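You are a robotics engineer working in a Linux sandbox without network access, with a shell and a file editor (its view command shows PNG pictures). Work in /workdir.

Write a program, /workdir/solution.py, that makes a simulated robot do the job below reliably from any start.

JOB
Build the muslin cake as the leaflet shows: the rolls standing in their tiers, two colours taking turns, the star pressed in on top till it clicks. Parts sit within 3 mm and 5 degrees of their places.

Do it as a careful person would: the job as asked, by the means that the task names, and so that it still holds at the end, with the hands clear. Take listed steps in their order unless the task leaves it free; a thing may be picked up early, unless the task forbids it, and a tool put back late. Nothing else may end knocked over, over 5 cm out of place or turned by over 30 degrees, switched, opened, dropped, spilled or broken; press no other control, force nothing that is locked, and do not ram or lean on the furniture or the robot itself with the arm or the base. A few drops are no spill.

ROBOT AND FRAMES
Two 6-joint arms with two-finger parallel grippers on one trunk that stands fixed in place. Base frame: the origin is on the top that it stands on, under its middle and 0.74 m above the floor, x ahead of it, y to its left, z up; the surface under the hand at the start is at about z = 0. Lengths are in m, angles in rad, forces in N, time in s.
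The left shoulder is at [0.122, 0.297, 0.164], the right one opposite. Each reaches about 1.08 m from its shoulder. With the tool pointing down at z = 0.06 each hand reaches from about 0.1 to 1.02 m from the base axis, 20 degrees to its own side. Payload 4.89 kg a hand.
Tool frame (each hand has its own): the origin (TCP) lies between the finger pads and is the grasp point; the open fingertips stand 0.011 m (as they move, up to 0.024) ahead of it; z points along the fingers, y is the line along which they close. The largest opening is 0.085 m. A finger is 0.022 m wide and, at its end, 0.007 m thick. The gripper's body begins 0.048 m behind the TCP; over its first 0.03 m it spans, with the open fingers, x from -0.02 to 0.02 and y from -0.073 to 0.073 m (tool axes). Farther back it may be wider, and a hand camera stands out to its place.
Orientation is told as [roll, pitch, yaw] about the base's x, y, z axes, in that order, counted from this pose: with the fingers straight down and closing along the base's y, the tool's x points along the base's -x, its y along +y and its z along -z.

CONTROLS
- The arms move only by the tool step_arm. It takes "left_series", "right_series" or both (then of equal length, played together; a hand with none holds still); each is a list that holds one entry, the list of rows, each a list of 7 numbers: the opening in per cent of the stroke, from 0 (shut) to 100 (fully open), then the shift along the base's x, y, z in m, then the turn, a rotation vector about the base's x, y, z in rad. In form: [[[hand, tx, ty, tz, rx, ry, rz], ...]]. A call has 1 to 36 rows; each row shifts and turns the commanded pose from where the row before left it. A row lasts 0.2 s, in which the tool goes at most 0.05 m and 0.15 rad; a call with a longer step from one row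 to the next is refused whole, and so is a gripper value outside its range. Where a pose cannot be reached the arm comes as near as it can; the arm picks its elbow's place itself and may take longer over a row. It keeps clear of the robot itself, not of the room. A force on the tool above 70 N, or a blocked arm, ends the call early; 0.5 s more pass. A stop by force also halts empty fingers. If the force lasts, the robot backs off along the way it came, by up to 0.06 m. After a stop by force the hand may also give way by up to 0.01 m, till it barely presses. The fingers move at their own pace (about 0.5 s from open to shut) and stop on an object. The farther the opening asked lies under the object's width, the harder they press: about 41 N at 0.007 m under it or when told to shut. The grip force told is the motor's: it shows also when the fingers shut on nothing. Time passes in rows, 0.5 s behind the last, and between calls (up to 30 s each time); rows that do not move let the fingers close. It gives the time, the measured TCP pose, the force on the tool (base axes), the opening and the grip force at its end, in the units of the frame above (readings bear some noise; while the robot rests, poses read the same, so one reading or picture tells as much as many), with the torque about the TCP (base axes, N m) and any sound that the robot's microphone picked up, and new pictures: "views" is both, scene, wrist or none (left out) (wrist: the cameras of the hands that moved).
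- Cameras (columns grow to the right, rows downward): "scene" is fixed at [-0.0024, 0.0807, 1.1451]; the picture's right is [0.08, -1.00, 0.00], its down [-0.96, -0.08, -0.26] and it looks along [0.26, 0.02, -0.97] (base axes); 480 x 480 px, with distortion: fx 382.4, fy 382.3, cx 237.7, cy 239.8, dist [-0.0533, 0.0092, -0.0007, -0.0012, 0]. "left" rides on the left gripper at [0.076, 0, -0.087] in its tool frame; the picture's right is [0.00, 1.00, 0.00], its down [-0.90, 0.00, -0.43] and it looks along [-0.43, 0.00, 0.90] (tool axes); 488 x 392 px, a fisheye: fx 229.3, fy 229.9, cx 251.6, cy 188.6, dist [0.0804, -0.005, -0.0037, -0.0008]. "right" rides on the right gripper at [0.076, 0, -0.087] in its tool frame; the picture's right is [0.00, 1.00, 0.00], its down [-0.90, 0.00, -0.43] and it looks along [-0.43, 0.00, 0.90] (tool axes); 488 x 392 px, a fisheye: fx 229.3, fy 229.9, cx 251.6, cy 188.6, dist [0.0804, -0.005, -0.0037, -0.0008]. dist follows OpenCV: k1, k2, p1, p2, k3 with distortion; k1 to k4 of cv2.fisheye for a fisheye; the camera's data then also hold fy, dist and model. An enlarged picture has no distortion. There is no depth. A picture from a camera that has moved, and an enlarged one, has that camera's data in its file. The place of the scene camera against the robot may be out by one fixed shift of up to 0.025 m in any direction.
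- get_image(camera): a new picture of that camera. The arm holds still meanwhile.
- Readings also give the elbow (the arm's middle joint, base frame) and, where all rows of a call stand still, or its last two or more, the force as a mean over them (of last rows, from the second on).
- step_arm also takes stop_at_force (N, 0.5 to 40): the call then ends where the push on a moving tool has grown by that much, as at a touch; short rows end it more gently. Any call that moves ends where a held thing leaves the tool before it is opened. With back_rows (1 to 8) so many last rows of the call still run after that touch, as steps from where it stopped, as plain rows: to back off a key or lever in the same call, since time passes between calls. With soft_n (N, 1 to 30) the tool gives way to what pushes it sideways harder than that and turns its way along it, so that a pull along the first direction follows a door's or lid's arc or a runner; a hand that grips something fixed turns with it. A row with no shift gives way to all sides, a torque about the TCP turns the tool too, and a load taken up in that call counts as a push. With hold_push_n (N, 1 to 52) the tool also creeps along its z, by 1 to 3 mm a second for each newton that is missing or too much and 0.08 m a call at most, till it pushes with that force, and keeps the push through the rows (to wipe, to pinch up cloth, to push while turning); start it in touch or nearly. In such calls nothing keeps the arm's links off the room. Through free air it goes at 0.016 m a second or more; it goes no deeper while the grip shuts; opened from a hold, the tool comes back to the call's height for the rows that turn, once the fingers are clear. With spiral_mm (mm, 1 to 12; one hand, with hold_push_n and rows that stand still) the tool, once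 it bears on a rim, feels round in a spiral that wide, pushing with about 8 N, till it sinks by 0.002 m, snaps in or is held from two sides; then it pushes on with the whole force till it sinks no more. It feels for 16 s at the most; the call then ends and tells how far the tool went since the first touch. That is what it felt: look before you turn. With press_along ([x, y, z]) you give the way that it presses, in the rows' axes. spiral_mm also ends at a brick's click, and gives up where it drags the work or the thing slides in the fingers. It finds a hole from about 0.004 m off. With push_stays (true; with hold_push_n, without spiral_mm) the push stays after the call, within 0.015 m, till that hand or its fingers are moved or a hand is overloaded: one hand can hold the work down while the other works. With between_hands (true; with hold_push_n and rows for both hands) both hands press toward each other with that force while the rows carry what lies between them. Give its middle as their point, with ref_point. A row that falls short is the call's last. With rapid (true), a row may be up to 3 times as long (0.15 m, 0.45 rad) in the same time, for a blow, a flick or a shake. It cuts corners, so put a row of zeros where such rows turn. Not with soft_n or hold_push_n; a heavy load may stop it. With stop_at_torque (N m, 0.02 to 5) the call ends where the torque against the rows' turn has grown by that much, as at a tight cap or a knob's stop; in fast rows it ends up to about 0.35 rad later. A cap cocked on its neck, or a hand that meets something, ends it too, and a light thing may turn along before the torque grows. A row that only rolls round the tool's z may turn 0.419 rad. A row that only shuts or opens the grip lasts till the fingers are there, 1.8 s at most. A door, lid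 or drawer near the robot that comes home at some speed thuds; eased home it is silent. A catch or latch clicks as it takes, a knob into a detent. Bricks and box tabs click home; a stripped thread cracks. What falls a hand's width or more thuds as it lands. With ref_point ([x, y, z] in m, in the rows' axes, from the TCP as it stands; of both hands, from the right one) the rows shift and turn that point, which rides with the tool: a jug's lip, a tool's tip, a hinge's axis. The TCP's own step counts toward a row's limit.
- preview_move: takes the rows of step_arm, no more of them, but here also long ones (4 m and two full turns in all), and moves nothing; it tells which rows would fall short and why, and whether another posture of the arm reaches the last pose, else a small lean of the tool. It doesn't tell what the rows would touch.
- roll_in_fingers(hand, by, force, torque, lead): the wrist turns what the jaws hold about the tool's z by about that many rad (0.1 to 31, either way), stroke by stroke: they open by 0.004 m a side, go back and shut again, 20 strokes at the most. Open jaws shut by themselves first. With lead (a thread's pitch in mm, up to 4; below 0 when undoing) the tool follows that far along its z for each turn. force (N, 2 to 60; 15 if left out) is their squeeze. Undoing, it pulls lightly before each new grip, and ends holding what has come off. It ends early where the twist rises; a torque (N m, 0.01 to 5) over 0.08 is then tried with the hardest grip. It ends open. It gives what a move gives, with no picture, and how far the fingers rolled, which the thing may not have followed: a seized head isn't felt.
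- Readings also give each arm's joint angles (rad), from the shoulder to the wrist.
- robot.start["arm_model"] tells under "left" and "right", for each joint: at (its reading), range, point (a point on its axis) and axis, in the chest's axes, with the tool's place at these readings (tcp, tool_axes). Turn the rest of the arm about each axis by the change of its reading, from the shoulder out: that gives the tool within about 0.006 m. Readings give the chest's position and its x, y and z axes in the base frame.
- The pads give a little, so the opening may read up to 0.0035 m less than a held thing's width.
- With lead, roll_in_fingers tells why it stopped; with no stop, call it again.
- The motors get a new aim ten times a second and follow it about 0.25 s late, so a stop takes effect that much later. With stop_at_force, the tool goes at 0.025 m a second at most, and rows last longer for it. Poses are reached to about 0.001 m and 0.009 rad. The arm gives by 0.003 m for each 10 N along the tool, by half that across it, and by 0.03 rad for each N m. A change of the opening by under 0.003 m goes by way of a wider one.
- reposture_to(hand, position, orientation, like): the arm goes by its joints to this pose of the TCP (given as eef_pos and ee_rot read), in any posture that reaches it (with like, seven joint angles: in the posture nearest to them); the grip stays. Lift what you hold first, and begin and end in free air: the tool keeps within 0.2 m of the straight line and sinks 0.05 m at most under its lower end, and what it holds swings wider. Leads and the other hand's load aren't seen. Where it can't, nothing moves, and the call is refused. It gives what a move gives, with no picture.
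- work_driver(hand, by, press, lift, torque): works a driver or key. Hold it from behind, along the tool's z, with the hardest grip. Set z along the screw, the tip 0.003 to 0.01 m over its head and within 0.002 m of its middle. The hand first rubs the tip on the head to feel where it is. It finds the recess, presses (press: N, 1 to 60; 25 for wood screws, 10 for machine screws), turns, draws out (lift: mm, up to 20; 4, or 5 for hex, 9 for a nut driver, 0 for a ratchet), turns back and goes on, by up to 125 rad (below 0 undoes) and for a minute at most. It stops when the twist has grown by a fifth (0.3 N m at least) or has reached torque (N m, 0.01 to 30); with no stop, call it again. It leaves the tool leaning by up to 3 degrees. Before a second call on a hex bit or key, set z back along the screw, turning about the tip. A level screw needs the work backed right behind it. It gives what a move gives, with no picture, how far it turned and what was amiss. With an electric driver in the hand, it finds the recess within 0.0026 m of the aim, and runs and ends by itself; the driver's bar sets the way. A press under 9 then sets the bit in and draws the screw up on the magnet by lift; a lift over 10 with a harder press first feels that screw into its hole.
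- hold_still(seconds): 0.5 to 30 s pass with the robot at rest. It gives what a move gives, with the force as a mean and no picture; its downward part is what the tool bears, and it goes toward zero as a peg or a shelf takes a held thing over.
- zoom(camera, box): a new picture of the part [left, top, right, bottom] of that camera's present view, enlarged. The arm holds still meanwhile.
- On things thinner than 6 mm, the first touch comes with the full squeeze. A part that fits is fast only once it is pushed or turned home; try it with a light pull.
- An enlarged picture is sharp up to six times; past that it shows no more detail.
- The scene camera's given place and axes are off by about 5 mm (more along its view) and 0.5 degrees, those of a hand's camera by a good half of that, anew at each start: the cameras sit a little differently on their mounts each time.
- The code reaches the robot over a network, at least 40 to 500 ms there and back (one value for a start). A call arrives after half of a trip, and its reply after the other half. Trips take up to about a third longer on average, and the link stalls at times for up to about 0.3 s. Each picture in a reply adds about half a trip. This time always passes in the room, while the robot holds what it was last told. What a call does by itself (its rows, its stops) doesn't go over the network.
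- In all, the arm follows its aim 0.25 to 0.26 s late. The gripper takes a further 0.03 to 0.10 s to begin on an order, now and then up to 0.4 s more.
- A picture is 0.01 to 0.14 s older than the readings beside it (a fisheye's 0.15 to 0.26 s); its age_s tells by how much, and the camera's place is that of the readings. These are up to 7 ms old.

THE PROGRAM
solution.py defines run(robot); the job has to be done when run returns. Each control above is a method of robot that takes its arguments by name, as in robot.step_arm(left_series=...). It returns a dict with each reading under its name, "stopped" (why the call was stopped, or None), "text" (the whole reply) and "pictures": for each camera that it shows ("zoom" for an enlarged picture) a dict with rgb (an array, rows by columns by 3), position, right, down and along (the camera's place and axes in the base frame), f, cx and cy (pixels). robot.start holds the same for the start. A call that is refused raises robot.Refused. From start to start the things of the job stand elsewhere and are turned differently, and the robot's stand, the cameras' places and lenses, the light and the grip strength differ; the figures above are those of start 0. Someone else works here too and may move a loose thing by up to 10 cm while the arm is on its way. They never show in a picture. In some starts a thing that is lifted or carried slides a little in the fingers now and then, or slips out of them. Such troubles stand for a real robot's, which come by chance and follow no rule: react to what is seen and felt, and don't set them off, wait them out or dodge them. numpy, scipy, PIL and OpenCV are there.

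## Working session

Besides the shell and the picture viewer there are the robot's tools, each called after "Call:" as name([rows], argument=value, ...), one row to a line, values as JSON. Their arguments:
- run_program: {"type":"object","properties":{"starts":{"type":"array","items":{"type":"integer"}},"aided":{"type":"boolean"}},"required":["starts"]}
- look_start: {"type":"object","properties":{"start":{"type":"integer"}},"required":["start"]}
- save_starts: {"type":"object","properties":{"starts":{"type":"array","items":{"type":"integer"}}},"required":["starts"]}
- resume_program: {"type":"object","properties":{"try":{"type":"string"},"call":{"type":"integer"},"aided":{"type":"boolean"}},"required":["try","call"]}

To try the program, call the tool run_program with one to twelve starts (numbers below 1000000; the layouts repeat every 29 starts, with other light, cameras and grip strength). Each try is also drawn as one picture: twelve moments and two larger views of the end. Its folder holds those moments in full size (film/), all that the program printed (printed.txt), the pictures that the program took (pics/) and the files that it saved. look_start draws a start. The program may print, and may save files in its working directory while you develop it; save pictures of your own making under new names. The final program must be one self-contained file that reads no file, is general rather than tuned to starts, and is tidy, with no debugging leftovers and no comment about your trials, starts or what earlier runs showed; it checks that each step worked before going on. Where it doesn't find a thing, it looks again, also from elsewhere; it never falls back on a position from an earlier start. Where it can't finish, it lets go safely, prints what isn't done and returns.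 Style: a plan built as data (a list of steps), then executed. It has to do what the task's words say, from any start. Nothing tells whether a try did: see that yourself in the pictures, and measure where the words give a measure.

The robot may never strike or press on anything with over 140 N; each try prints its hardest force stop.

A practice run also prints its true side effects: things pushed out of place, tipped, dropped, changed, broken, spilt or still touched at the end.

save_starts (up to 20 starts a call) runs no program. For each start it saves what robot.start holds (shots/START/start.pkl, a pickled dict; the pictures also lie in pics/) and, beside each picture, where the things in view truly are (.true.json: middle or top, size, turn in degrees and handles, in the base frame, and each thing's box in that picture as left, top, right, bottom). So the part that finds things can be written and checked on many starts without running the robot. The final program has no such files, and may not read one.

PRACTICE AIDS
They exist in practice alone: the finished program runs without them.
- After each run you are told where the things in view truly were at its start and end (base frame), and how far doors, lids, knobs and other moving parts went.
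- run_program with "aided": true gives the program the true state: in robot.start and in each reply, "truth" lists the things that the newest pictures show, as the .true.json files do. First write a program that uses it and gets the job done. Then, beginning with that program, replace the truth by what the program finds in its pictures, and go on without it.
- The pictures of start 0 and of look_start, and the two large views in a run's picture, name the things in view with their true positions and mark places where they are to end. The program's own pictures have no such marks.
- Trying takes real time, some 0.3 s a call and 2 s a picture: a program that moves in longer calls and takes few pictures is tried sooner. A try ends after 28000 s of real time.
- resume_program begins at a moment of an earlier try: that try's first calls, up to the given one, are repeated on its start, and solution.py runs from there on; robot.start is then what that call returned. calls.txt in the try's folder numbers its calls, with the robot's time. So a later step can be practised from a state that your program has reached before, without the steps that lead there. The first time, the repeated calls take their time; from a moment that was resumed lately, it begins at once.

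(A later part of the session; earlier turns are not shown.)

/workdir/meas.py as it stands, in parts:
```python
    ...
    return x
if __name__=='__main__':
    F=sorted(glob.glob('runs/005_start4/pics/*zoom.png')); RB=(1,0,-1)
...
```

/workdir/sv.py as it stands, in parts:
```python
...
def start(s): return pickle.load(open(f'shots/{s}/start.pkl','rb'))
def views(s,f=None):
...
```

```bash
        _, entry, final = self.approach(arm.load, seat)
        angle, foot = self.slot(step.tier, step.index)
        aside = 0.0025 * heading(angle) + 0.0015 * heading(angle + np.pi / 2) * (0 < step.index < step.tier.count - 1)
        over_rim = final.shifted((self.tray.along(step.tier.tray.rim_top)[2] + 0.003 - seat.foot[2]) * UP)
        arm.go(entry.shifted(aside), 0.025)
        correction = arm.settle(entry.shifted(aside), arm.load.foot, 0.0007)
        if not arm.feel(over_rim.shifted(aside + correction + 0.004 * UP)):
            raise Setback(f"the {arm.load} touched the cake too early")
        arm.feel(over_rim.shifted(correction))
        correction = arm.settle(over_rim, arm.load.foot)
        last = step.index == step.tier.count - 1
        arm.feel(final.shifted(correction - 0.002 * UP * (not last)))
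        if arm.held.foot[2] > seat.foot[2] + 0.004:
            raise Setback(f"the {arm.load} did not go down into its place")
        roll = replace(self.release(arm), foot=foot, axis=UP)
        self.room.cake.append(roll)
        found = self.measure(arm, roll, 0.006)
        if not found:
            raise Setback(f"the {roll} does not stand in its place")
        roll.foot = found.foot

    def stack_tier(self, step):
        arm, seat = self.bring(step)
        _, entry, final = self.approach(arm.load, seat)
        arm.go(entry, 0.025)
        correction = arm.settle(entry, arm.load.foot, 0.0003)
        arm.feel(final.shifted(correction - 0.002 * UP))
        if arm.held.foot[2] > seat.foot[2] + 0.003:
            arm.follow([arm.pose] * 3, hold_push_n=8, spiral_mm=4)
            arm.aim_p, arm.aim_axes = arm.p, arm.axes
            arm.feel(arm.pose.at_height(final.p[2] - 0.002))
        if arm.held.foot[2] > seat.foot[2] + 0.003:
            raise Setback(f"the {arm.load} did not go down over the peg")
        tier = replace(self.release(arm), foot=seat.foot, axis=UP)
        self.room.cake.append(tier)
        if not self.measure(arm, tier, 0.004):
            raise Setback(f"the {tier} does not sit on the post")

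    def press_star(self, step):
        arm, seat = self.bring(step)
        _, entry, final = self.approach(arm.load, seat)
        arm.go(entry, 0.025)
        correction = arm.settle(entry, arm.load.foot, 0.0003)
        arm.feel(final.shifted(correction - 0.002 * UP))
        if arm.held.foot[2] > seat.foot[2] + STAR.peg - 0.002:
            arm.follow([arm.pose] * 3, hold_push_n=8, spiral_mm=4)
            arm.aim_p, arm.aim_axes = arm.p, arm.axes
        for force in (8, 14, 20, 28):
            arm.go(arm.pose.shifted(-0.008 * UP), 0.001, stop_at_force=force)
        star = replace(self.release(arm), foot=seat.foot, axis=UP, yaw=seat.yaw)
        self.room.cake.append(star)

    def clear_hands(self, step):
        for arm in self.room.arms:
            self.room.travel(arm, arm.station(*PARKINGS[0]))

    # ---- setbacks

    def recover(self, setback):
        room = self.room
        for arm in room.arms:
            if arm.p[2] < 0.3:
                if not arm.load:
                    arm.set_opening(max(arm.opening, arm.width + LET_GO))
                arm.feel(arm.pose.backed(0.06))
            if arm.load:
                self.set_down(arm)
        if setback.place is not None:
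            self.lookout.look_round(setback.place)
        if len(room.loose) + len(room.cake) < sum(count for _, _, count in KIT):
            self.lookout.survey()

    def attempt(self, step):
        """Does a step, with a few more tries if it meets setbacks. Tells whether it is done."""
        setback = None
        for _ in range(TRIES):
            try:
                if setback:
                    self.recover(setback)
                step.action(self, step)
                return True
            except Setback as trouble:
                print(f"{step.words}: {trouble}")
                setback = trouble
        return False
E
cat > src/90_plan.py <<'E'


# ------------------------------------------------------------------ the plan

TRIES = 3

Tier = namedtuple("Tier", "tray roll ring count colours")
Step = namedtuple("Step", "words action shape colour tier index", defaults=(None,) * 4)

TIERS = [Tier(BOARD, MUSLIN, 0.0454, 6, ("blue", "white")),
         Tier(WIDE, CLOTH, 0.0344, 6, ("yellow", "green")),
         Tier(NARROW, SOCK, 0.0245, 5, ("pink",))]


def make_plan():
    plan = [Step("find the board and the parts", Builder.find_parts)]
    for tier in TIERS:
        if tier.tray is not BOARD:
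            plan.append(Step(f"put the {tier.tray.name} on the peg", Builder.stack_tier, tier.tray, "wood"))
        for index, colour in zip(range(tier.count), itertools.cycle(tier.colours)):
            plan.append(Step(f"stand {tier.roll.name} {index + 1} ({colour}) in the {tier.tray.name}",
                             Builder.stand_roll, tier.roll, colour, tier, index))
    return plan + [Step("press the star in", Builder.press_star, STAR, "gold"),
                   Step("take the hands clear", Builder.clear_hands)]


def run(robot):
    builder, plan = Builder(robot), make_plan()
    for number, step in enumerate(plan):
        if not builder.attempt(step):
            print("Not done: " + "; ".join(left.words for left in plan[number:]))
            return
    print("The cake is built.")
E
sed -i 's/^from collections import namedtuple/from collections import Counter, namedtuple/' src/10_body.py
cat > dev.py <<'E'


# ---- development wrapper
import time, pickle, traceback
LOG=open('log.txt','w'); T0=time.process_time()
def log(*a): print(*a,file=LOG,flush=True)
def mm(v): return np.round(np.asarray(v,float)*1e3,1).tolist()
def show(x):
    if isinstance(x,Thing): return f"<{x} {mm(x.foot)} ax{np.round(np.degrees(x.axis[:2]),1).tolist()} s{x.score:.2f}>"
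    if isinstance(x,Pose): return f"P({mm(x.p)},{x.yaw:.2f},{x.lean:.2f})"
    if isinstance(x,Move): return f"M({x.merit*1e3:.1f},{x.arm.name},park{mm(x.parking.p)},{show(x.grip)},{x.seat and (round(float(x.seat.yaw),2),x.seat.offset)})"
    if isinstance(x,(tuple,list)): return '('+', '.join(show(y) for y in x[:25])+')'
    if isinstance(x,np.ndarray): return str(mm(x))
    return str(x)[:60]
def trace(owner,name,args=()):
    f=owner[name] if isinstance(owner,dict) else getattr(owner,name)
    def g(*a,**k):
        t=time.process_time(); r=f(*a,**k); log(' ',name,*[show(a[i]) for i in args],'->',show(r),'%.1fs'%(time.process_time()-t)); return r
    if isinstance(owner,dict): owner[name]=g
    else: setattr(owner,name,g)
for n in ('fit_roll','fit_tray','fit_star','fit_lying_roll','fit_mount'): trace(globals(),n,(1,))
trace(Builder,'choose')
_follow=Arm.follow
def follow(self,poses,**o):
    try: return _follow(self,poses,**o)
    finally:
        g=poses[-1]; r=self.reply
        log('    mv',NCALL[0],self.name[0],len(poses),show(g),'err',mm(self.p-g.p),np.round(turn_between(g.axes,self.axes)*1e3).astype(int).tolist(),'F',np.round(self.force,1).tolist(),'w',mm(self.width),*o,r['stopped'] or '',{k:v for k,v in r.items() if not k.startswith(('left','right','chest')) and k not in('text','pictures','stopped','clock','truth')} or '', r['text'].replace('\n',' | ') if 'spiral_mm' in o else '')
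Arm.follow=follow
_attempt=Builder.attempt
def attempt(self,step):
    log('==',step.words,'clock',self.room.arms[0].reply.get('clock'),self.room.arms[1].reply.get('clock'),'cpu %.0f'%(time.process_time()-T0),'wall %.0f'%(time.time()-W0))
    r=_attempt(self,step)
    if step.shape is None: log('loose',*[show(t) for t in self.room.loose+self.room.cake],sep='\n   '); log('leaflets',self.room.leaflets,len(self.room.clutter))
    return r
Builder.attempt=attempt
_init=Setback.__init__
def init(self,*a): _init(self,*a); log('!! SETBACK',a)
Setback.__init__=init
PICS=[]
_view=Room.view
def view(self,arm,picture,without=None):
    v=_view(self,arm,picture,without); log('    pic',NCALL[0],arm.name,'zoom' if not v.fisheye else 'wide')
    PICS.append(dict(call=NCALL[0],arm=arm.name,pic=dict(picture,rgb=cv2.imencode('.png',picture['rgb'])[1]),mount=arm.mount,tint=arm.tint,robot=v.robot,parts=[(t.shape.name,t.colour,t.foot,t.axis) for t in v.parts],p=arm.p,axes=arm.axes,load=arm.load and (arm.load.shape.name,arm.load.colour,arm.load.foot,arm.load.axis)))
    return v
Room.view=view
NCALL=[0]
class Counting:
    def __init__(self,r): self.r=r
    def __getattr__(self,n):
        f=getattr(self.r,n)
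        if n in('start','Refused'): return f
        def g(**k):
            NCALL[0]+=1; r=f(**k)
            if n=='preview_move' and 'short' in r['text']: log('    preview',r['text'][-230:])
            return r
        return g
_run=run
def run(robot):
    global W0; W0=time.time()
    try: _run(Counting(robot))
    except BaseException: log(traceback.format_exc()); print(traceback.format_exc()[-600:])
    log('end cpu %.0f'%(time.process_time()-T0),'wall %.0f'%(time.time()-W0))
    pickle.dump(PICS,open('views.pkl','wb'))
E
cat > mkdev.sh <<'E'
#!/bin/sh
cd /workdir && ./build.sh && cat lib.py dev.py > solution.py && python3 -m pyflakes lib.py 2>/dev/null; python3 -c "import lib"
E
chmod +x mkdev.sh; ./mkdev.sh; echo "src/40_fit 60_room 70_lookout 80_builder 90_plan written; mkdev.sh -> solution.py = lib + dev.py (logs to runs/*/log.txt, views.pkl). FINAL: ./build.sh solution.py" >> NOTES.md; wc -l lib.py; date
```

```text
1606 lib.py
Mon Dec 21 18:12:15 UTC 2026
```

Call:
run_program(starts=[2])

```text
start 2: the program ran to its end; ended at 297 s after 150 calls; force stops 0; side effects: none; picture: runs/009_start2/film.png
truly, at the start (base frame, m): cake board middle [0.32, -0.03, 0.059], turned -90.0 degrees; rolled muslin middle [0.293, 0.356, 0.038], turned -51.0 degrees; rolled muslin middle [0.076, 0.154, 0.038], turned -71.0 degrees; rolled muslin middle [0.34, 0.26, 0.038], turned -80.0 degrees; rolled muslin middle [0.221, 0.118, 0.038], turned -35.0 degrees; rolled muslin middle [0.256, 0.247, 0.038], turned -116.0 degrees; rolled muslin middle [0.479, -0.029, 0.038], turned 157.0 degrees; wide cake tier middle [0.443, 0.202, 0.04], turned -88.0 degrees; rolled face cloth middle [0.169, -0.048, 0.029], turned 15.0 degrees; rolled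 face cloth middle [0.25, -0.268, 0.029], turned 155.0 degrees; rolled face cloth middle [0.115, -0.183, 0.029], turned -43.0 degrees; rolled face cloth middle [0.31, -0.189, 0.029], turned -23.0 degrees; rolled face cloth middle [0.431, -0.242, 0.029], turned -57.0 degrees; rolled face cloth middle [0.379, -0.161, 0.029], turned -86.0 degrees; narrow cake tier middle [0.531, -0.354, 0.025], turned 4.0 degrees; rolled sock middle [0.313, -0.349, 0.022], turned 12.0 degrees
truly, at the end (base frame, m): cake board middle [0.32, -0.03, 0.059], turned -90.0 degrees; rolled muslin middle [0.293, 0.356, 0.038], turned -51.0 degrees; rolled muslin middle [0.076, 0.154, 0.038], turned -71.0 degrees; rolled muslin middle [0.34, 0.26, 0.038], turned -80.0 degrees; rolled muslin middle [0.221, 0.118, 0.038], turned -35.0 degrees; rolled muslin middle [0.256, 0.247, 0.038], turned -116.0 degrees; rolled muslin middle [0.479, -0.029, 0.038], turned 157.0 degrees; wide cake tier middle [0.443, 0.202, 0.04], turned -88.0 degrees; rolled face cloth middle [0.169, -0.048, 0.029], turned 15.0 degrees; rolled face cloth middle [0.25, -0.268, 0.029], turned 155.0 degrees; rolled face cloth middle [0.115, -0.183, 0.029], turned -43.0 degrees; rolled face cloth middle [0.31, -0.189, 0.029], turned -23.0 degrees; rolled face cloth middle [0.431, -0.242, 0.029], turned -57.0 degrees; rolled face cloth middle [0.379, -0.161, 0.029], turned -86.0 degrees; narrow cake tier middle [0.531, -0.354, 0.025], turned 4.0 degrees; rolled sock middle [0.313, -0.349, 0.022], turned 12.0 degrees
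most recent call last):
  File "solution.py", line 1667, in run
    try: _run(Counting(robot))
         ~~~~^^^^^^^^^^^^^^^^^
  File "solution.py", line 1603, in run
    if not builder.attempt(step):
           ~~~~~~~~~~~~~~~^^^^^^
  File "solution.py", line 1640, in attempt
    if step.shape is None: log('loose',*[show(t) for t in self.room.loose+self.room.cake],sep='\n   '); log('leaflets',self.room.leaflets,len(self.room.clutter))
                           ~~~^^^^^^^^^^^^^^^^^^^^^^^^^^^^^^^^^^^^^^^^^^^^^^^^^^^^^^^^^^^^^^^^^^^^^^^^
TypeError: log() got an unexpected keyword argument 'sep'
```

```bash
cd /workdir; sed -i 's/def log(\*a): print(\*a,file=LOG,flush=True)/def log(*a,**k): print(*a,file=LOG,flush=True,**k)/' dev.py; cut -c1-170 runs/009_start2/log.txt | grep -v ' pic ' | head -130
```

```text
== find the board and the parts clock 0.0 0.0 cpu 0 wall 0
    mv 2 l 25 P([185.8, 703.7, 500.0],1.60,0.00) err [0.2, 0.6, 0.9] [0, -3, -3] F [-0.9, 0.1, -0.2] w 85.4  {'the left upper arm leant on something, up to 6 N': ''} 
    mv 4 r 24 P([185.8, -703.9, 500.0],-1.60,0.00) err [1.4, -0.5, -0.3] [-2, -3, -1] F [-0.9, -0.1, -0.2] w 85.4   
    mv 7 l 18 P([122.3, 742.5, 330.0],0.30,0.35) err [0.2, 1.6, 0.0] [0, -1, 2] F [-0.5, 0.3, 0.3] w 85.4   
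    mv 11 l 7 P([122.3, 742.5, 330.0],0.30,-0.30) err [-0.3, 0.4, 0.1] [-1, 0, -1] F [-0.3, 0.2, 0.0] w 85.4   
    mv 15 l 9 P([366.1, 837.4, 330.0],-0.30,-0.30) err [1.0, -0.1, -1.1] [-2, 2, -1] F [0.4, 0.2, -0.1] w 85.4   
    mv 19 l 15 P([366.1, 837.4, 330.0],1.20,0.70) err [-0.1, 0.0, -0.3] [0, 0, 1] F [-0.8, 0.0, -0.7] w 85.4   
    mv 23 l 14 P([442.9, 768.2, 330.0],2.50,-0.30) err [0.7, -1.1, -0.2] [-3, 0, -3] F [0.4, 1.2, 0.0] w 85.4   
    mv 27 l 10 P([480.6, 452.2, 330.0],1.90,-0.30) err [0.9, -1.8, 2.8] [3, -1, 2] F [-0.8, 0.2, 0.3] w 85.4   
    mv 31 l 14 P([416.1, 425.0, 330.0],0.40,0.35) err [0.5, -0.3, 0.7] [-5, -1, -2] F [0.5, -0.3, 0.5] w 85.4   
    mv 35 l 17 P([425.4, 209.1, 330.0],-1.70,0.70) err [0.8, -0.2, 0.4] [1, 4, -6] F [-0.5, 0.3, 0.3] w 85.4   
    mv 39 l 9 P([376.2, 140.7, 330.0],-1.90,-0.30) err [1.5, -0.3, 2.3] [2, -2, -1] F [0.2, 0.3, 0.6] w 85.4   
    mv 43 l 9 P([109.3, 95.1, 330.0],-1.00,-0.30) err [3.9, -0.6, 0.3] [-2, -1, 0] F [1.3, -0.2, -0.1] w 85.4   
    mv 47 l 7 P([116.3, -94.7, 330.3],-1.20,-0.30) err [-3.3, -0.4, 0.1] [7, 1, 0] F [0.0, 0.1, 0.4] w 85.4   
    mv 50 l 33 P([185.8, 703.7, 500.0],1.60,0.00) err [-3.2, 1.2, -1.6] [-4, -3, 1] F [0.1, 1.3, -0.7] w 85.4   
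    mv 53 r 18 P([122.3, -742.7, 330.0],-0.30,0.35) err [1.9, -0.3, -1.4] [-3, 2, 1] F [-0.6, 0.2, -0.8] w 85.4   
    mv 57 r 7 P([122.3, -742.7, 330.0],-0.30,-0.30) err [0.3, -0.2, -0.3] [-3, -3, -3] F [0.4, 0.1, 0.9] w 85.4   
    mv 61 r 9 P([366.1, -837.6, 330.0],0.30,-0.30) err [1.0, 2.2, -1.1] [4, 4, -1] F [-1.2, -0.2, 0.0] w 85.4   
    mv 65 r 15 P([366.1, -837.6, 330.0],-1.20,0.70) err [-1.2, -0.0, 0.3] [1, -1, -5] F [0.0, 0.5, 0.0] w 85.4   
    mv 69 r 14 P([442.9, -768.4, 330.0],-2.50,-0.30) err [0.2, 1.0, -0.7] [0, 3, 0] F [0.3, 0.2, -0.5] w 85.4   
    mv 73 r 10 P([480.6, -452.4, 330.0],-1.90,-0.30) err [-1.2, 0.9, -0.3] [-2, 6, 2] F [0.0, -0.5, -0.1] w 85.4   
    mv 77 r 14 P([416.1, -425.2, 330.0],-0.40,0.35) err [0.2, -0.0, 0.6] [1, -2, 1] F [0.4, 1.1, 0.7] w 85.4   
    mv 81 r 17 P([425.4, -209.3, 330.0],1.70,0.70) err [1.3, 1.2, 0.4] [0, 3, 2] F [0.6, -0.7, -0.2] w 85.4   
    mv 85 r 9 P([376.2, -140.9, 330.0],1.90,-0.30) err [0.2, 0.4, -0.4] [2, 1, -1] F [-0.6, 0.3, 0.1] w 85.4   
    mv 89 r 9 P([109.3, -95.3, 330.0],1.00,-0.30) err [-0.8, 0.1, -1.1] [5, -4, 0] F [0.1, -0.9, -0.7] w 85.4   
    mv 93 r 7 P([116.3, 94.5, 330.0],1.20,-0.30) err [0.5, -0.4, -1.4] [-7, 3, -5] F [-1.1, 0.3, 0.7] w 85.4   
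    mv 96 r 33 P([185.8, -703.9, 500.0],-1.60,0.00) err [0.6, -1.2, -1.1] [2, 2, -4] F [0.2, -0.1, -0.3] w 85.4   
    mv 99 l 32 P([317.5, 3.3, 193.2],1.57,0.10) err [0.3, -0.2, 2.6] [4, 2, 2] F [0.7, -0.7, -0.7] w 85.4   
    mv 103 l 26 P([317.5, -3.9, 194.5],-1.57,-0.25) err [1.1, 0.0, 1.9] [-1, 2, 4] F [0.5, 0.0, -0.8] w 85.4   
    mv 107 l 14 P([378.6, -133.4, 137.3],5.24,0.80) err [0.9, 1.3, 0.2] [0, -7, -1] F [1.3, 0.5, 0.7] w 85.4   
    mv 111 l 13 P([423.4, 33.6, 137.3],0.52,0.80) err [0.4, 0.6, 3.4] [3, -3, -3] F [-0.6, -0.7, -0.6] w 85.4   
    mv 115 l 14 P([293.9, -27.5, 194.5],0.00,-0.25) err [-0.1, 0.2, 4.2] [5, -3, 1] F [1.0, 0.5, 0.3] w 85.4   
  fit_tray <board [317.5, -27.5, 0.0] ax[0.0, 0.0] s1.18> -> <board [322.1, -32.5, -1.0] ax[-0.6, -0.0] s0.99> 0.3s
  fit_tray <board [317.5, -27.5, 0.0] ax[0.0, 0.0] s1.18> -> <board [318.3, -26.9, -2.2] ax[0.0, -0.2] s1.00> 0.2s
  fit_tray <board [317.5, -27.5, 0.0] ax[0.0, 0.0] s1.18> -> <board [317.0, -28.1, 0.9] ax[0.1, 0.0] s0.98> 0.2s
  fit_tray <board [317.5, -27.5, 0.0] ax[0.0, 0.0] s1.18> -> <board [318.8, -32.6, 1.2] ax[-0.4, 0.3] s1.00> 0.2s
  fit_tray <board [317.5, -27.5, 0.0] ax[0.0, 0.0] s1.18> -> <board [317.9, -31.3, -2.4] ax[-0.1, 0.3] s0.96> 0.2s
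  fit_mount <board [317.5, -27.5, 0.0] ax[0.0, 0.0] s1.18> -> ([-0.0, 3.4, -0.1, 1.2, 6.6, 1.3], 0.37333696073983313) 1.4s
    mv 118 l 33 P([185.8, 703.7, 500.0],1.60,0.00) err [1.9, -0.6, -0.1] [-3, -4, -1] F [-0.2, -0.3, 0.0] w 85.4   
    mv 121 r 30 P([317.5, -58.3, 193.2],4.71,0.10) err [0.2, -0.2, -0.5] [-2, 2, -4] F [0.6, -0.8, -0.1] w 85.4   
    mv 125 r 26 P([317.5, -51.1, 194.5],1.57,-0.25) err [1.4, 0.7, 0.0] [1, 0, 2] F [-1.2, 1.0, 0.0] w 85.4   
    mv 129 r 14 P([378.6, 78.4, 137.3],1.05,0.80) err [-0.4, -0.6, -2.3] [-3, 0, -2] F [0.1, 0.0, 0.2] w 85.4   
    mv 133 r 13 P([423.4, -88.6, 137.3],-0.52,0.80) err [1.5, 0.3, -0.2] [-3, -1, -1] F [0.1, -0.4, -0.1] w 85.4   
    mv 137 r 14 P([293.9, -27.5, 194.5],0.00,-0.25) err [1.0, -1.7, 0.4] [-4, -3, -6] F [0.1, 0.0, 0.2] w 85.4   
  fit_tray <board [317.5, -27.5, 0.0] ax[0.0, 0.0] s1.18> -> <board [321.5, -30.7, -0.9] ax[-0.4, 0.0] s1.00> 0.1s
  fit_tray <board [317.5, -27.5, 0.0] ax[0.0, 0.0] s1.18> -> <board [318.7, -28.5, -0.0] ax[-0.1, 0.0] s1.00> 0.1s
  fit_tray <board [317.5, -27.5, 0.0] ax[0.0, 0.0] s1.18> -> <board [319.4, -28.3, -1.2] ax[-0.1, -0.1] s1.00> 0.2s
  fit_tray <board [317.5, -27.5, 0.0] ax[0.0, 0.0] s1.18> -> <board [321.5, -28.9, -1.2] ax[-0.4, -0.1] s1.00> 0.1s
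  fit_tray <board [317.5, -27.5, 0.0] ax[0.0, 0.0] s1.18> -> <board [321.5, -28.2, -0.3] ax[-0.2, -0.2] s0.97> 0.1s
  fit_mount <board [317.5, -27.5, 0.0] ax[0.0, 0.0] s1.18> -> ([-0.4, -0.2, -0.9, 2.7, -3.8, 1.6], 0.31799170147052824) 0.9s
    mv 141 r 7 P([254.8, 117.5, 218.3],0.00,0.10) err [1.6, -0.2, 0.4] [-2, -2, -2] F [0.2, -0.5, 0.6] w 85.4   
  fit_roll <white muslin [222.5, 117.5, 0.0] ax[0.0, 0.0] s0.65> -> <white muslin [220.5, 118.4, 0.0] ax[0.0, 0.0] s0.87> 0.1s
    mv 145 r 6 P([159.4, 152.5, 198.6],0.00,0.45) err [1.0, 2.7, 0.5] [-3, -1, 1] F [-0.4, -0.5, -0.7] w 85.4   
  fit_roll <white muslin [80.0, 152.5, 0.0] ax[0.0, 0.0] s0.63> -> <white muslin [75.9, 154.7, 0.0] ax[0.0, 0.0] s0.84> 0.0s
    mv 149 r 13 P([509.8, -25.0, 218.3],0.00,0.10) err [1.5, 0.6, -0.5] [-2, 1, -2] F [-0.7, -0.2, 0.3] w 85.4   
  fit_roll <white muslin [477.5, -25.0, 0.0] ax[0.0, 0.0] s0.36> -> <white muslin [478.5, -28.3, 0.0] ax[0.0, 0.0] s0.86> 0.0s
Traceback (most recent call last):
  File "solution.py", line 1667, in run
    try: _run(Counting(robot))
         ~~~~^^^^^^^^^^^^^^^^^
  File "solution.py", line 1603, in run
    if not builder.attempt(step):
           ~~~~~~~~~~~~~~~^^^^^^
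  File "solution.py", line 1640, in attempt
    if step.shape is None: log('loose',*[show(t) for t in self.room.loose+self.room.cake],sep='\n   '); log('leaflets',self.room.leaflets,len(self.room.clutter))
                           ~~~^^^^^^^^^^^^^^^^^^^^^^^^^^^^^^^^^^^^^^^^^^^^^^^^^^^^^^^^^^^^^^^^^^^^^^^^
TypeError: log() got an unexpected keyword argument 'sep'

end cpu 80 wall 280
```

```bash
cd /workdir && head -8 runs/009_start2/calls.txt | cut -c1-400; cat runs/009_start2/printed.txt | head -5; grep -l leant runs/*/* 2>/dev/null; ls runs/009_start2/film; python3 - <<'E'
from sv import *
S=start(2); print(S['left_eef_pos'],S['left_elbow'],S['left_joint angles'],S['right_elbow'],S['arm_model']['left']['point'][:3])
E
```

```text
1 0.6 s preview_move
2 6.8 s step_arm
3 7.3 s preview_move
4 13.2 s step_arm
5 13.8 s preview_move
6 14.4 s preview_move
7 19.0 s step_arm
8 19.6 s get_image
most recent call last):
  File "solution.py", line 1667, in run
    try: _run(Counting(robot))
         ~~~~^^^^^^^^^^^^^^^^^
  File "solution.py", line 1603, in run
runs/009_start2/log.txt
00_0s.png
01_19s.png
02_35s.png
03_46s.png
04_66s.png
05_85s.png
06_106s.png
07_127s.png
08_176s.png
09_198s.png
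10_236s.png
11_297s.png
[0.5249, 0.1979, 0.3061] [0.0672, 0.4112, 0.5911] [0.182, 0.017, 0.0, 1.656, 1.676, 1.571, 0.182] [0.0617, -0.4128, 0.5877] [[0.06, 0.42, 0.0], [0.035, 0.2843, 0.0], [0.035, 0.2843, 0.0]]
```

View /workdir/runs/009_start2/film.png

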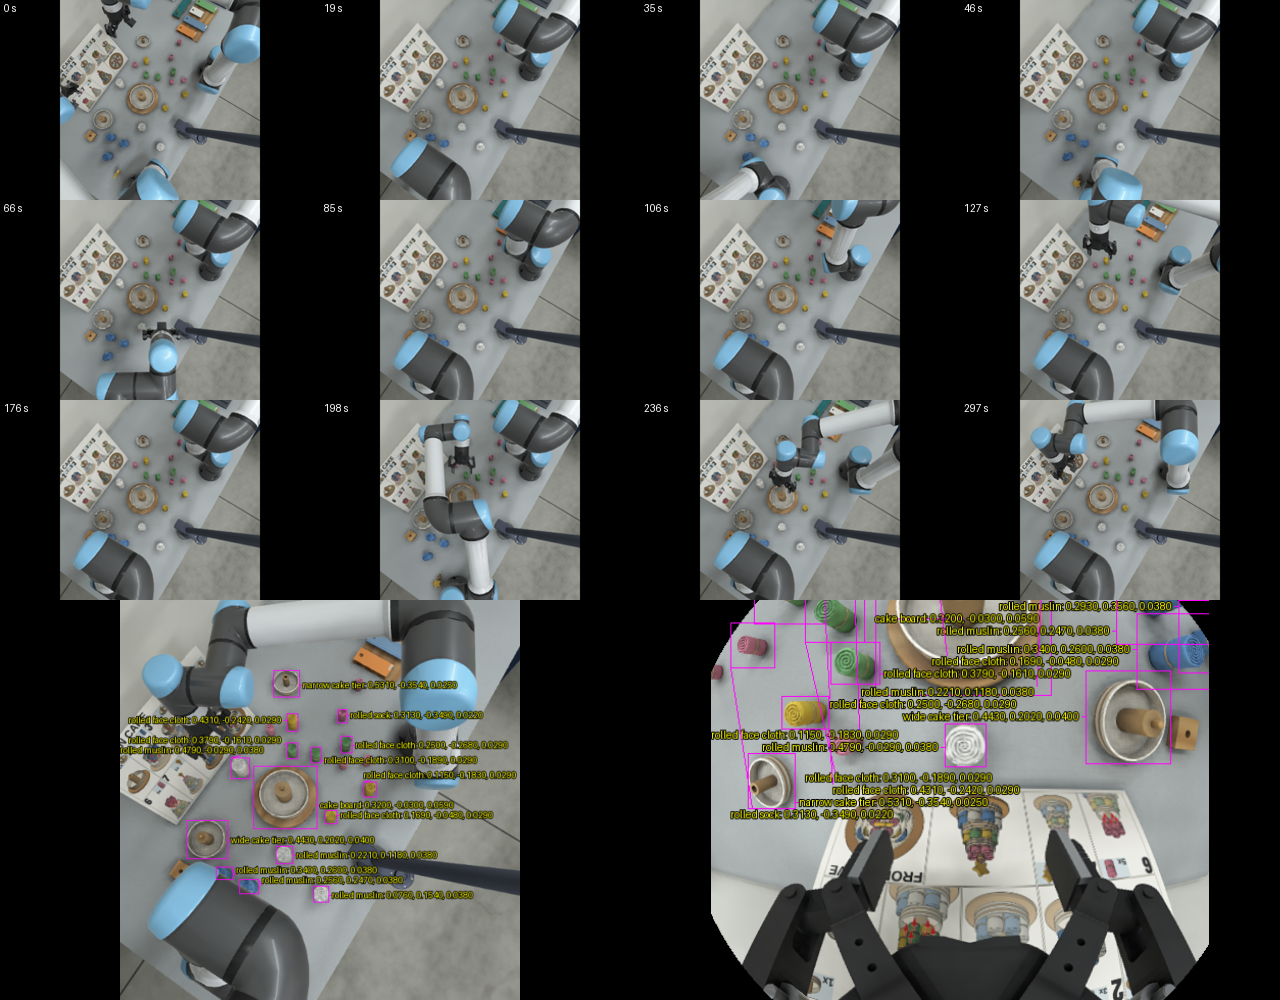

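```bash
cd /workdir && cat > vw.py <<'E'
import pickle,sys,numpy as np,cv2
def load(run):
    D=pickle.load(open(f'/workdir/runs/{run}/views.pkl','rb'))
    for d in D: d['pic']['rgb']=cv2.imdecode(d['pic']['rgb'],1)
    return D
if __name__=='__main__':
    D={d['call']:d for d in load(sys.argv[1])}; ims=[]
    for c in sys.argv[3:]:
        im=D[int(c)]['pic']['rgb'][:,:,::-1].copy(); im=cv2.copyMakeBorder(im,0,488-im.shape[0],0,0,0); cv2.putText(im,c,(5,25),0,.8,(0,0,255),2); ims.append(im)
    n=min(4,len(ims)); ims+=[ims[0]*0]*(-len(ims)%n); o=np.vstack([np.hstack(ims[i:i+n]) for i in range(0,len(ims),n)]); s=float(sys.argv[2])
    cv2.imwrite('/workdir/pics/a.png',cv2.resize(o,None,fx=s,fy=s,interpolation=cv2.INTER_AREA))
E
python3 - <<'E'
import cv2,numpy as np,vw
a=[cv2.imread('runs/009_start2/'+f) for f in('pics/000_scene.png','film/04_66s.png','film/09_198s.png')]; print([x.shape for x in a])
a=[cv2.resize(cv2.resize(x,(480,480))[330:480,50:250],None,fx=2.44,fy=2.44,interpolation=cv2.INTER_CUBIC)[:366,:488] for x in a]
D={d['call']:d for d in vw.load('009_start2')}; b=[D[c]['pic']['rgb'][:366,:,::-1] for c in (28,32,36)]
cv2.imwrite('pics/a.png',np.vstack([np.hstack(a),np.hstack(b)]))
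E
```

```text
[(480, 480, 3), (400, 640, 3), (400, 640, 3)]
```

View /workdir/pics/a.png

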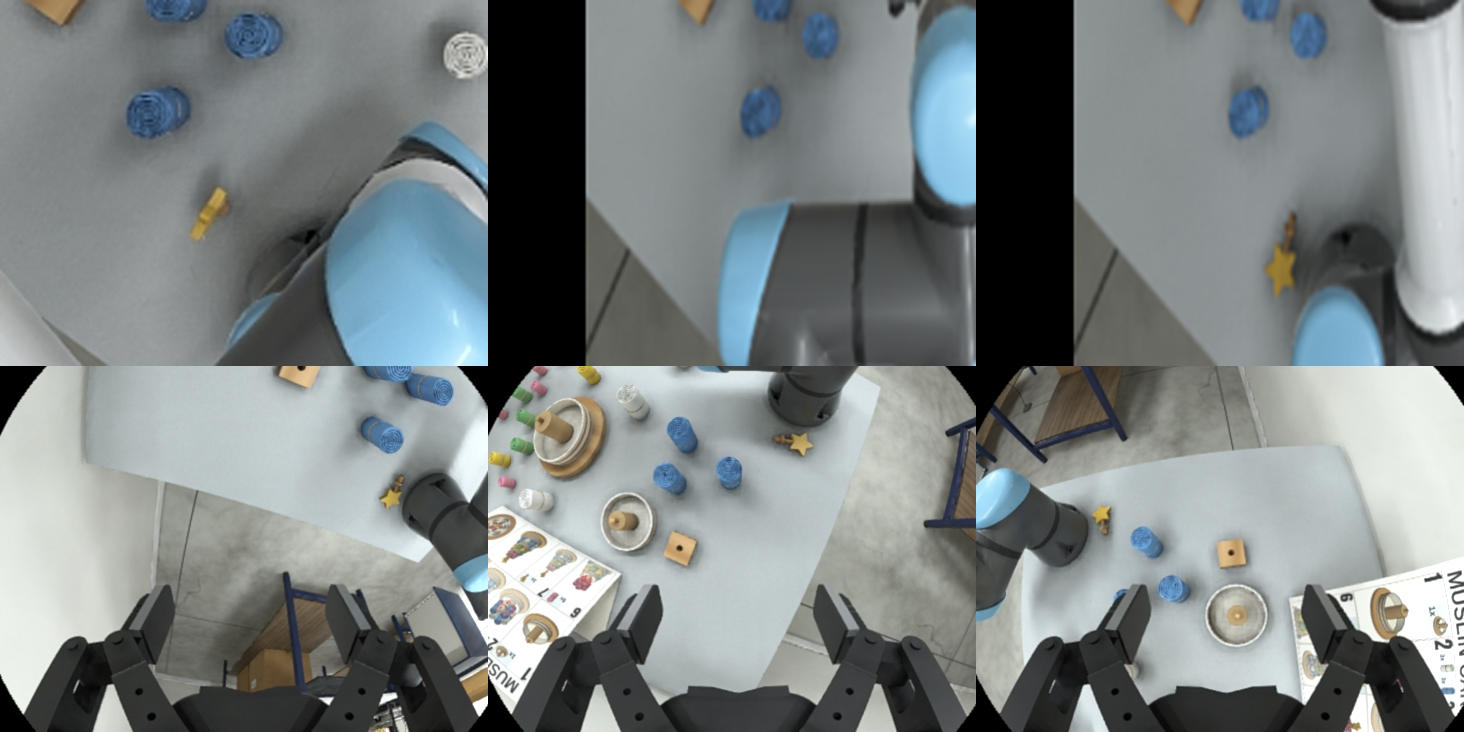

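```bash
cd /workdir && ls && wc -l src/*.py && cat build.sh mkdev.sh dev.py
```

```text
build.sh
dev.py
explib.py
lay.py
lib.py
meas.py
mkdev.sh
mont.py
pics
runs
shots
solution.py
spi.py
src
start0
sv.py
t_cov.py
t_m.py
t_scan.py
t_w.py
vw.py
  195 src/10_body.py
   77 src/15_parts.py
  112 src/20_view.py
  130 src/30_scan.py
  191 src/40_fit.py
  161 src/50_arm.py
  126 src/60_room.py
  189 src/70_lookout.py
  392 src/80_builder.py
   33 src/90_plan.py
 1606 total
#!/bin/sh
cd /workdir && cat src/*.py > ${1:-lib.py}
#!/bin/sh
cd /workdir && ./build.sh && cat lib.py dev.py > solution.py && python3 -m pyflakes lib.py 2>/dev/null; python3 -c "import lib"


# ---- development wrapper
import time, pickle, traceback
LOG=open('log.txt','w'); T0=time.process_time()
def log(*a,**k): print(*a,file=LOG,flush=True,**k)
def mm(v): return np.round(np.asarray(v,float)*1e3,1).tolist()
def show(x):
    if isinstance(x,Thing): return f"<{x} {mm(x.foot)} ax{np.round(np.degrees(x.axis[:2]),1).tolist()} s{x.score:.2f}>"
    if isinstance(x,Pose): return f"P({mm(x.p)},{x.yaw:.2f},{x.lean:.2f})"
    if isinstance(x,Move): return f"M({x.merit*1e3:.1f},{x.arm.name},park{mm(x.parking.p)},{show(x.grip)},{x.seat and (round(float(x.seat.yaw),2),x.seat.offset)})"
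    if isinstance(x,(tuple,list)): return '('+', '.join(show(y) for y in x[:25])+')'
    if isinstance(x,np.ndarray): return str(mm(x))
    return str(x)[:60]
def trace(owner,name,args=()):
    f=owner[name] if isinstance(owner,dict) else getattr(owner,name)
    def g(*a,**k):
        t=time.process_time(); r=f(*a,**k); log(' ',name,*[show(a[i]) for i in args],'->',show(r),'%.1fs'%(time.process_time()-t)); return r
    if isinstance(owner,dict): owner[name]=g
    else: setattr(owner,name,g)
for n in ('fit_roll','fit_tray','fit_star','fit_lying_roll','fit_mount'): trace(globals(),n,(1,))
trace(Builder,'choose')
_follow=Arm.follow
def follow(self,poses,**o):
    try: return _follow(self,poses,**o)
    finally:
        g=poses[-1]; r=self.reply
        log('    mv',NCALL[0],self.name[0],len(poses),show(g),'err',mm(self.p-g.p),np.round(turn_between(g.axes,self.axes)*1e3).astype(int).tolist(),'F',np.round(self.force,1).tolist(),'w',mm(self.width),*o,r['stopped'] or '',{k:v for k,v in r.items() if not k.startswith(('left','right','chest')) and k not in('text','pictures','stopped','clock','truth')} or '', r['text'].replace('\n',' | ') if 'spiral_mm' in o else '')
Arm.follow=follow
_attempt=Builder.attempt
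def attempt(self,step):
    log('==',step.words,'clock',self.room.arms[0].reply.get('clock'),self.room.arms[1].reply.get('clock'),'cpu %.0f'%(time.process_time()-T0),'wall %.0f'%(time.time()-W0))
    r=_attempt(self,step)
    if step.shape is None: log('loose',*[show(t) for t in self.room.loose+self.room.cake],sep='\n   '); log('leaflets',self.room.leaflets,len(self.room.clutter))
    return r
Builder.attempt=attempt
_init=Setback.__init__
def init(self,*a): _init(self,*a); log('!! SETBACK',a)
Setback.__init__=init
PICS=[]
_view=Room.view
def view(self,arm,picture,without=None):
    v=_view(self,arm,picture,without); log('    pic',NCALL[0],arm.name,'zoom' if not v.fisheye else 'wide')
    PICS.append(dict(call=NCALL[0],arm=arm.name,pic=dict(picture,rgb=cv2.imencode('.png',picture['rgb'])[1]),mount=arm.mount,tint=arm.tint,robot=v.robot,parts=[(t.shape.name,t.colour,t.foot,t.axis) for t in v.parts],p=arm.p,axes=arm.axes,load=arm.load and (arm.load.shape.name,arm.load.colour,arm.load.foot,arm.load.axis)))
    return v
Room.view=view
NCALL=[0]
class Counting:
    def __init__(self,r): self.r=r
    def __getattr__(self,n):
        f=getattr(self.r,n)
        if n in('start','Refused'): return f
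        def g(**k):
            NCALL[0]+=1; r=f(**k)
            if n=='preview_move' and 'short' in r['text']: log('    preview',r['text'][-230:])
            return r
        return g
_run=run
def run(robot):
    global W0; W0=time.time()
    try: _run(Counting(robot))
    except BaseException: log(traceback.format_exc()); print(traceback.format_exc()[-600:])
    log('end cpu %.0f'%(time.process_time()-T0),'wall %.0f'%(time.time()-W0))
    pickle.dump(PICS,open('views.pkl','wb'))
```

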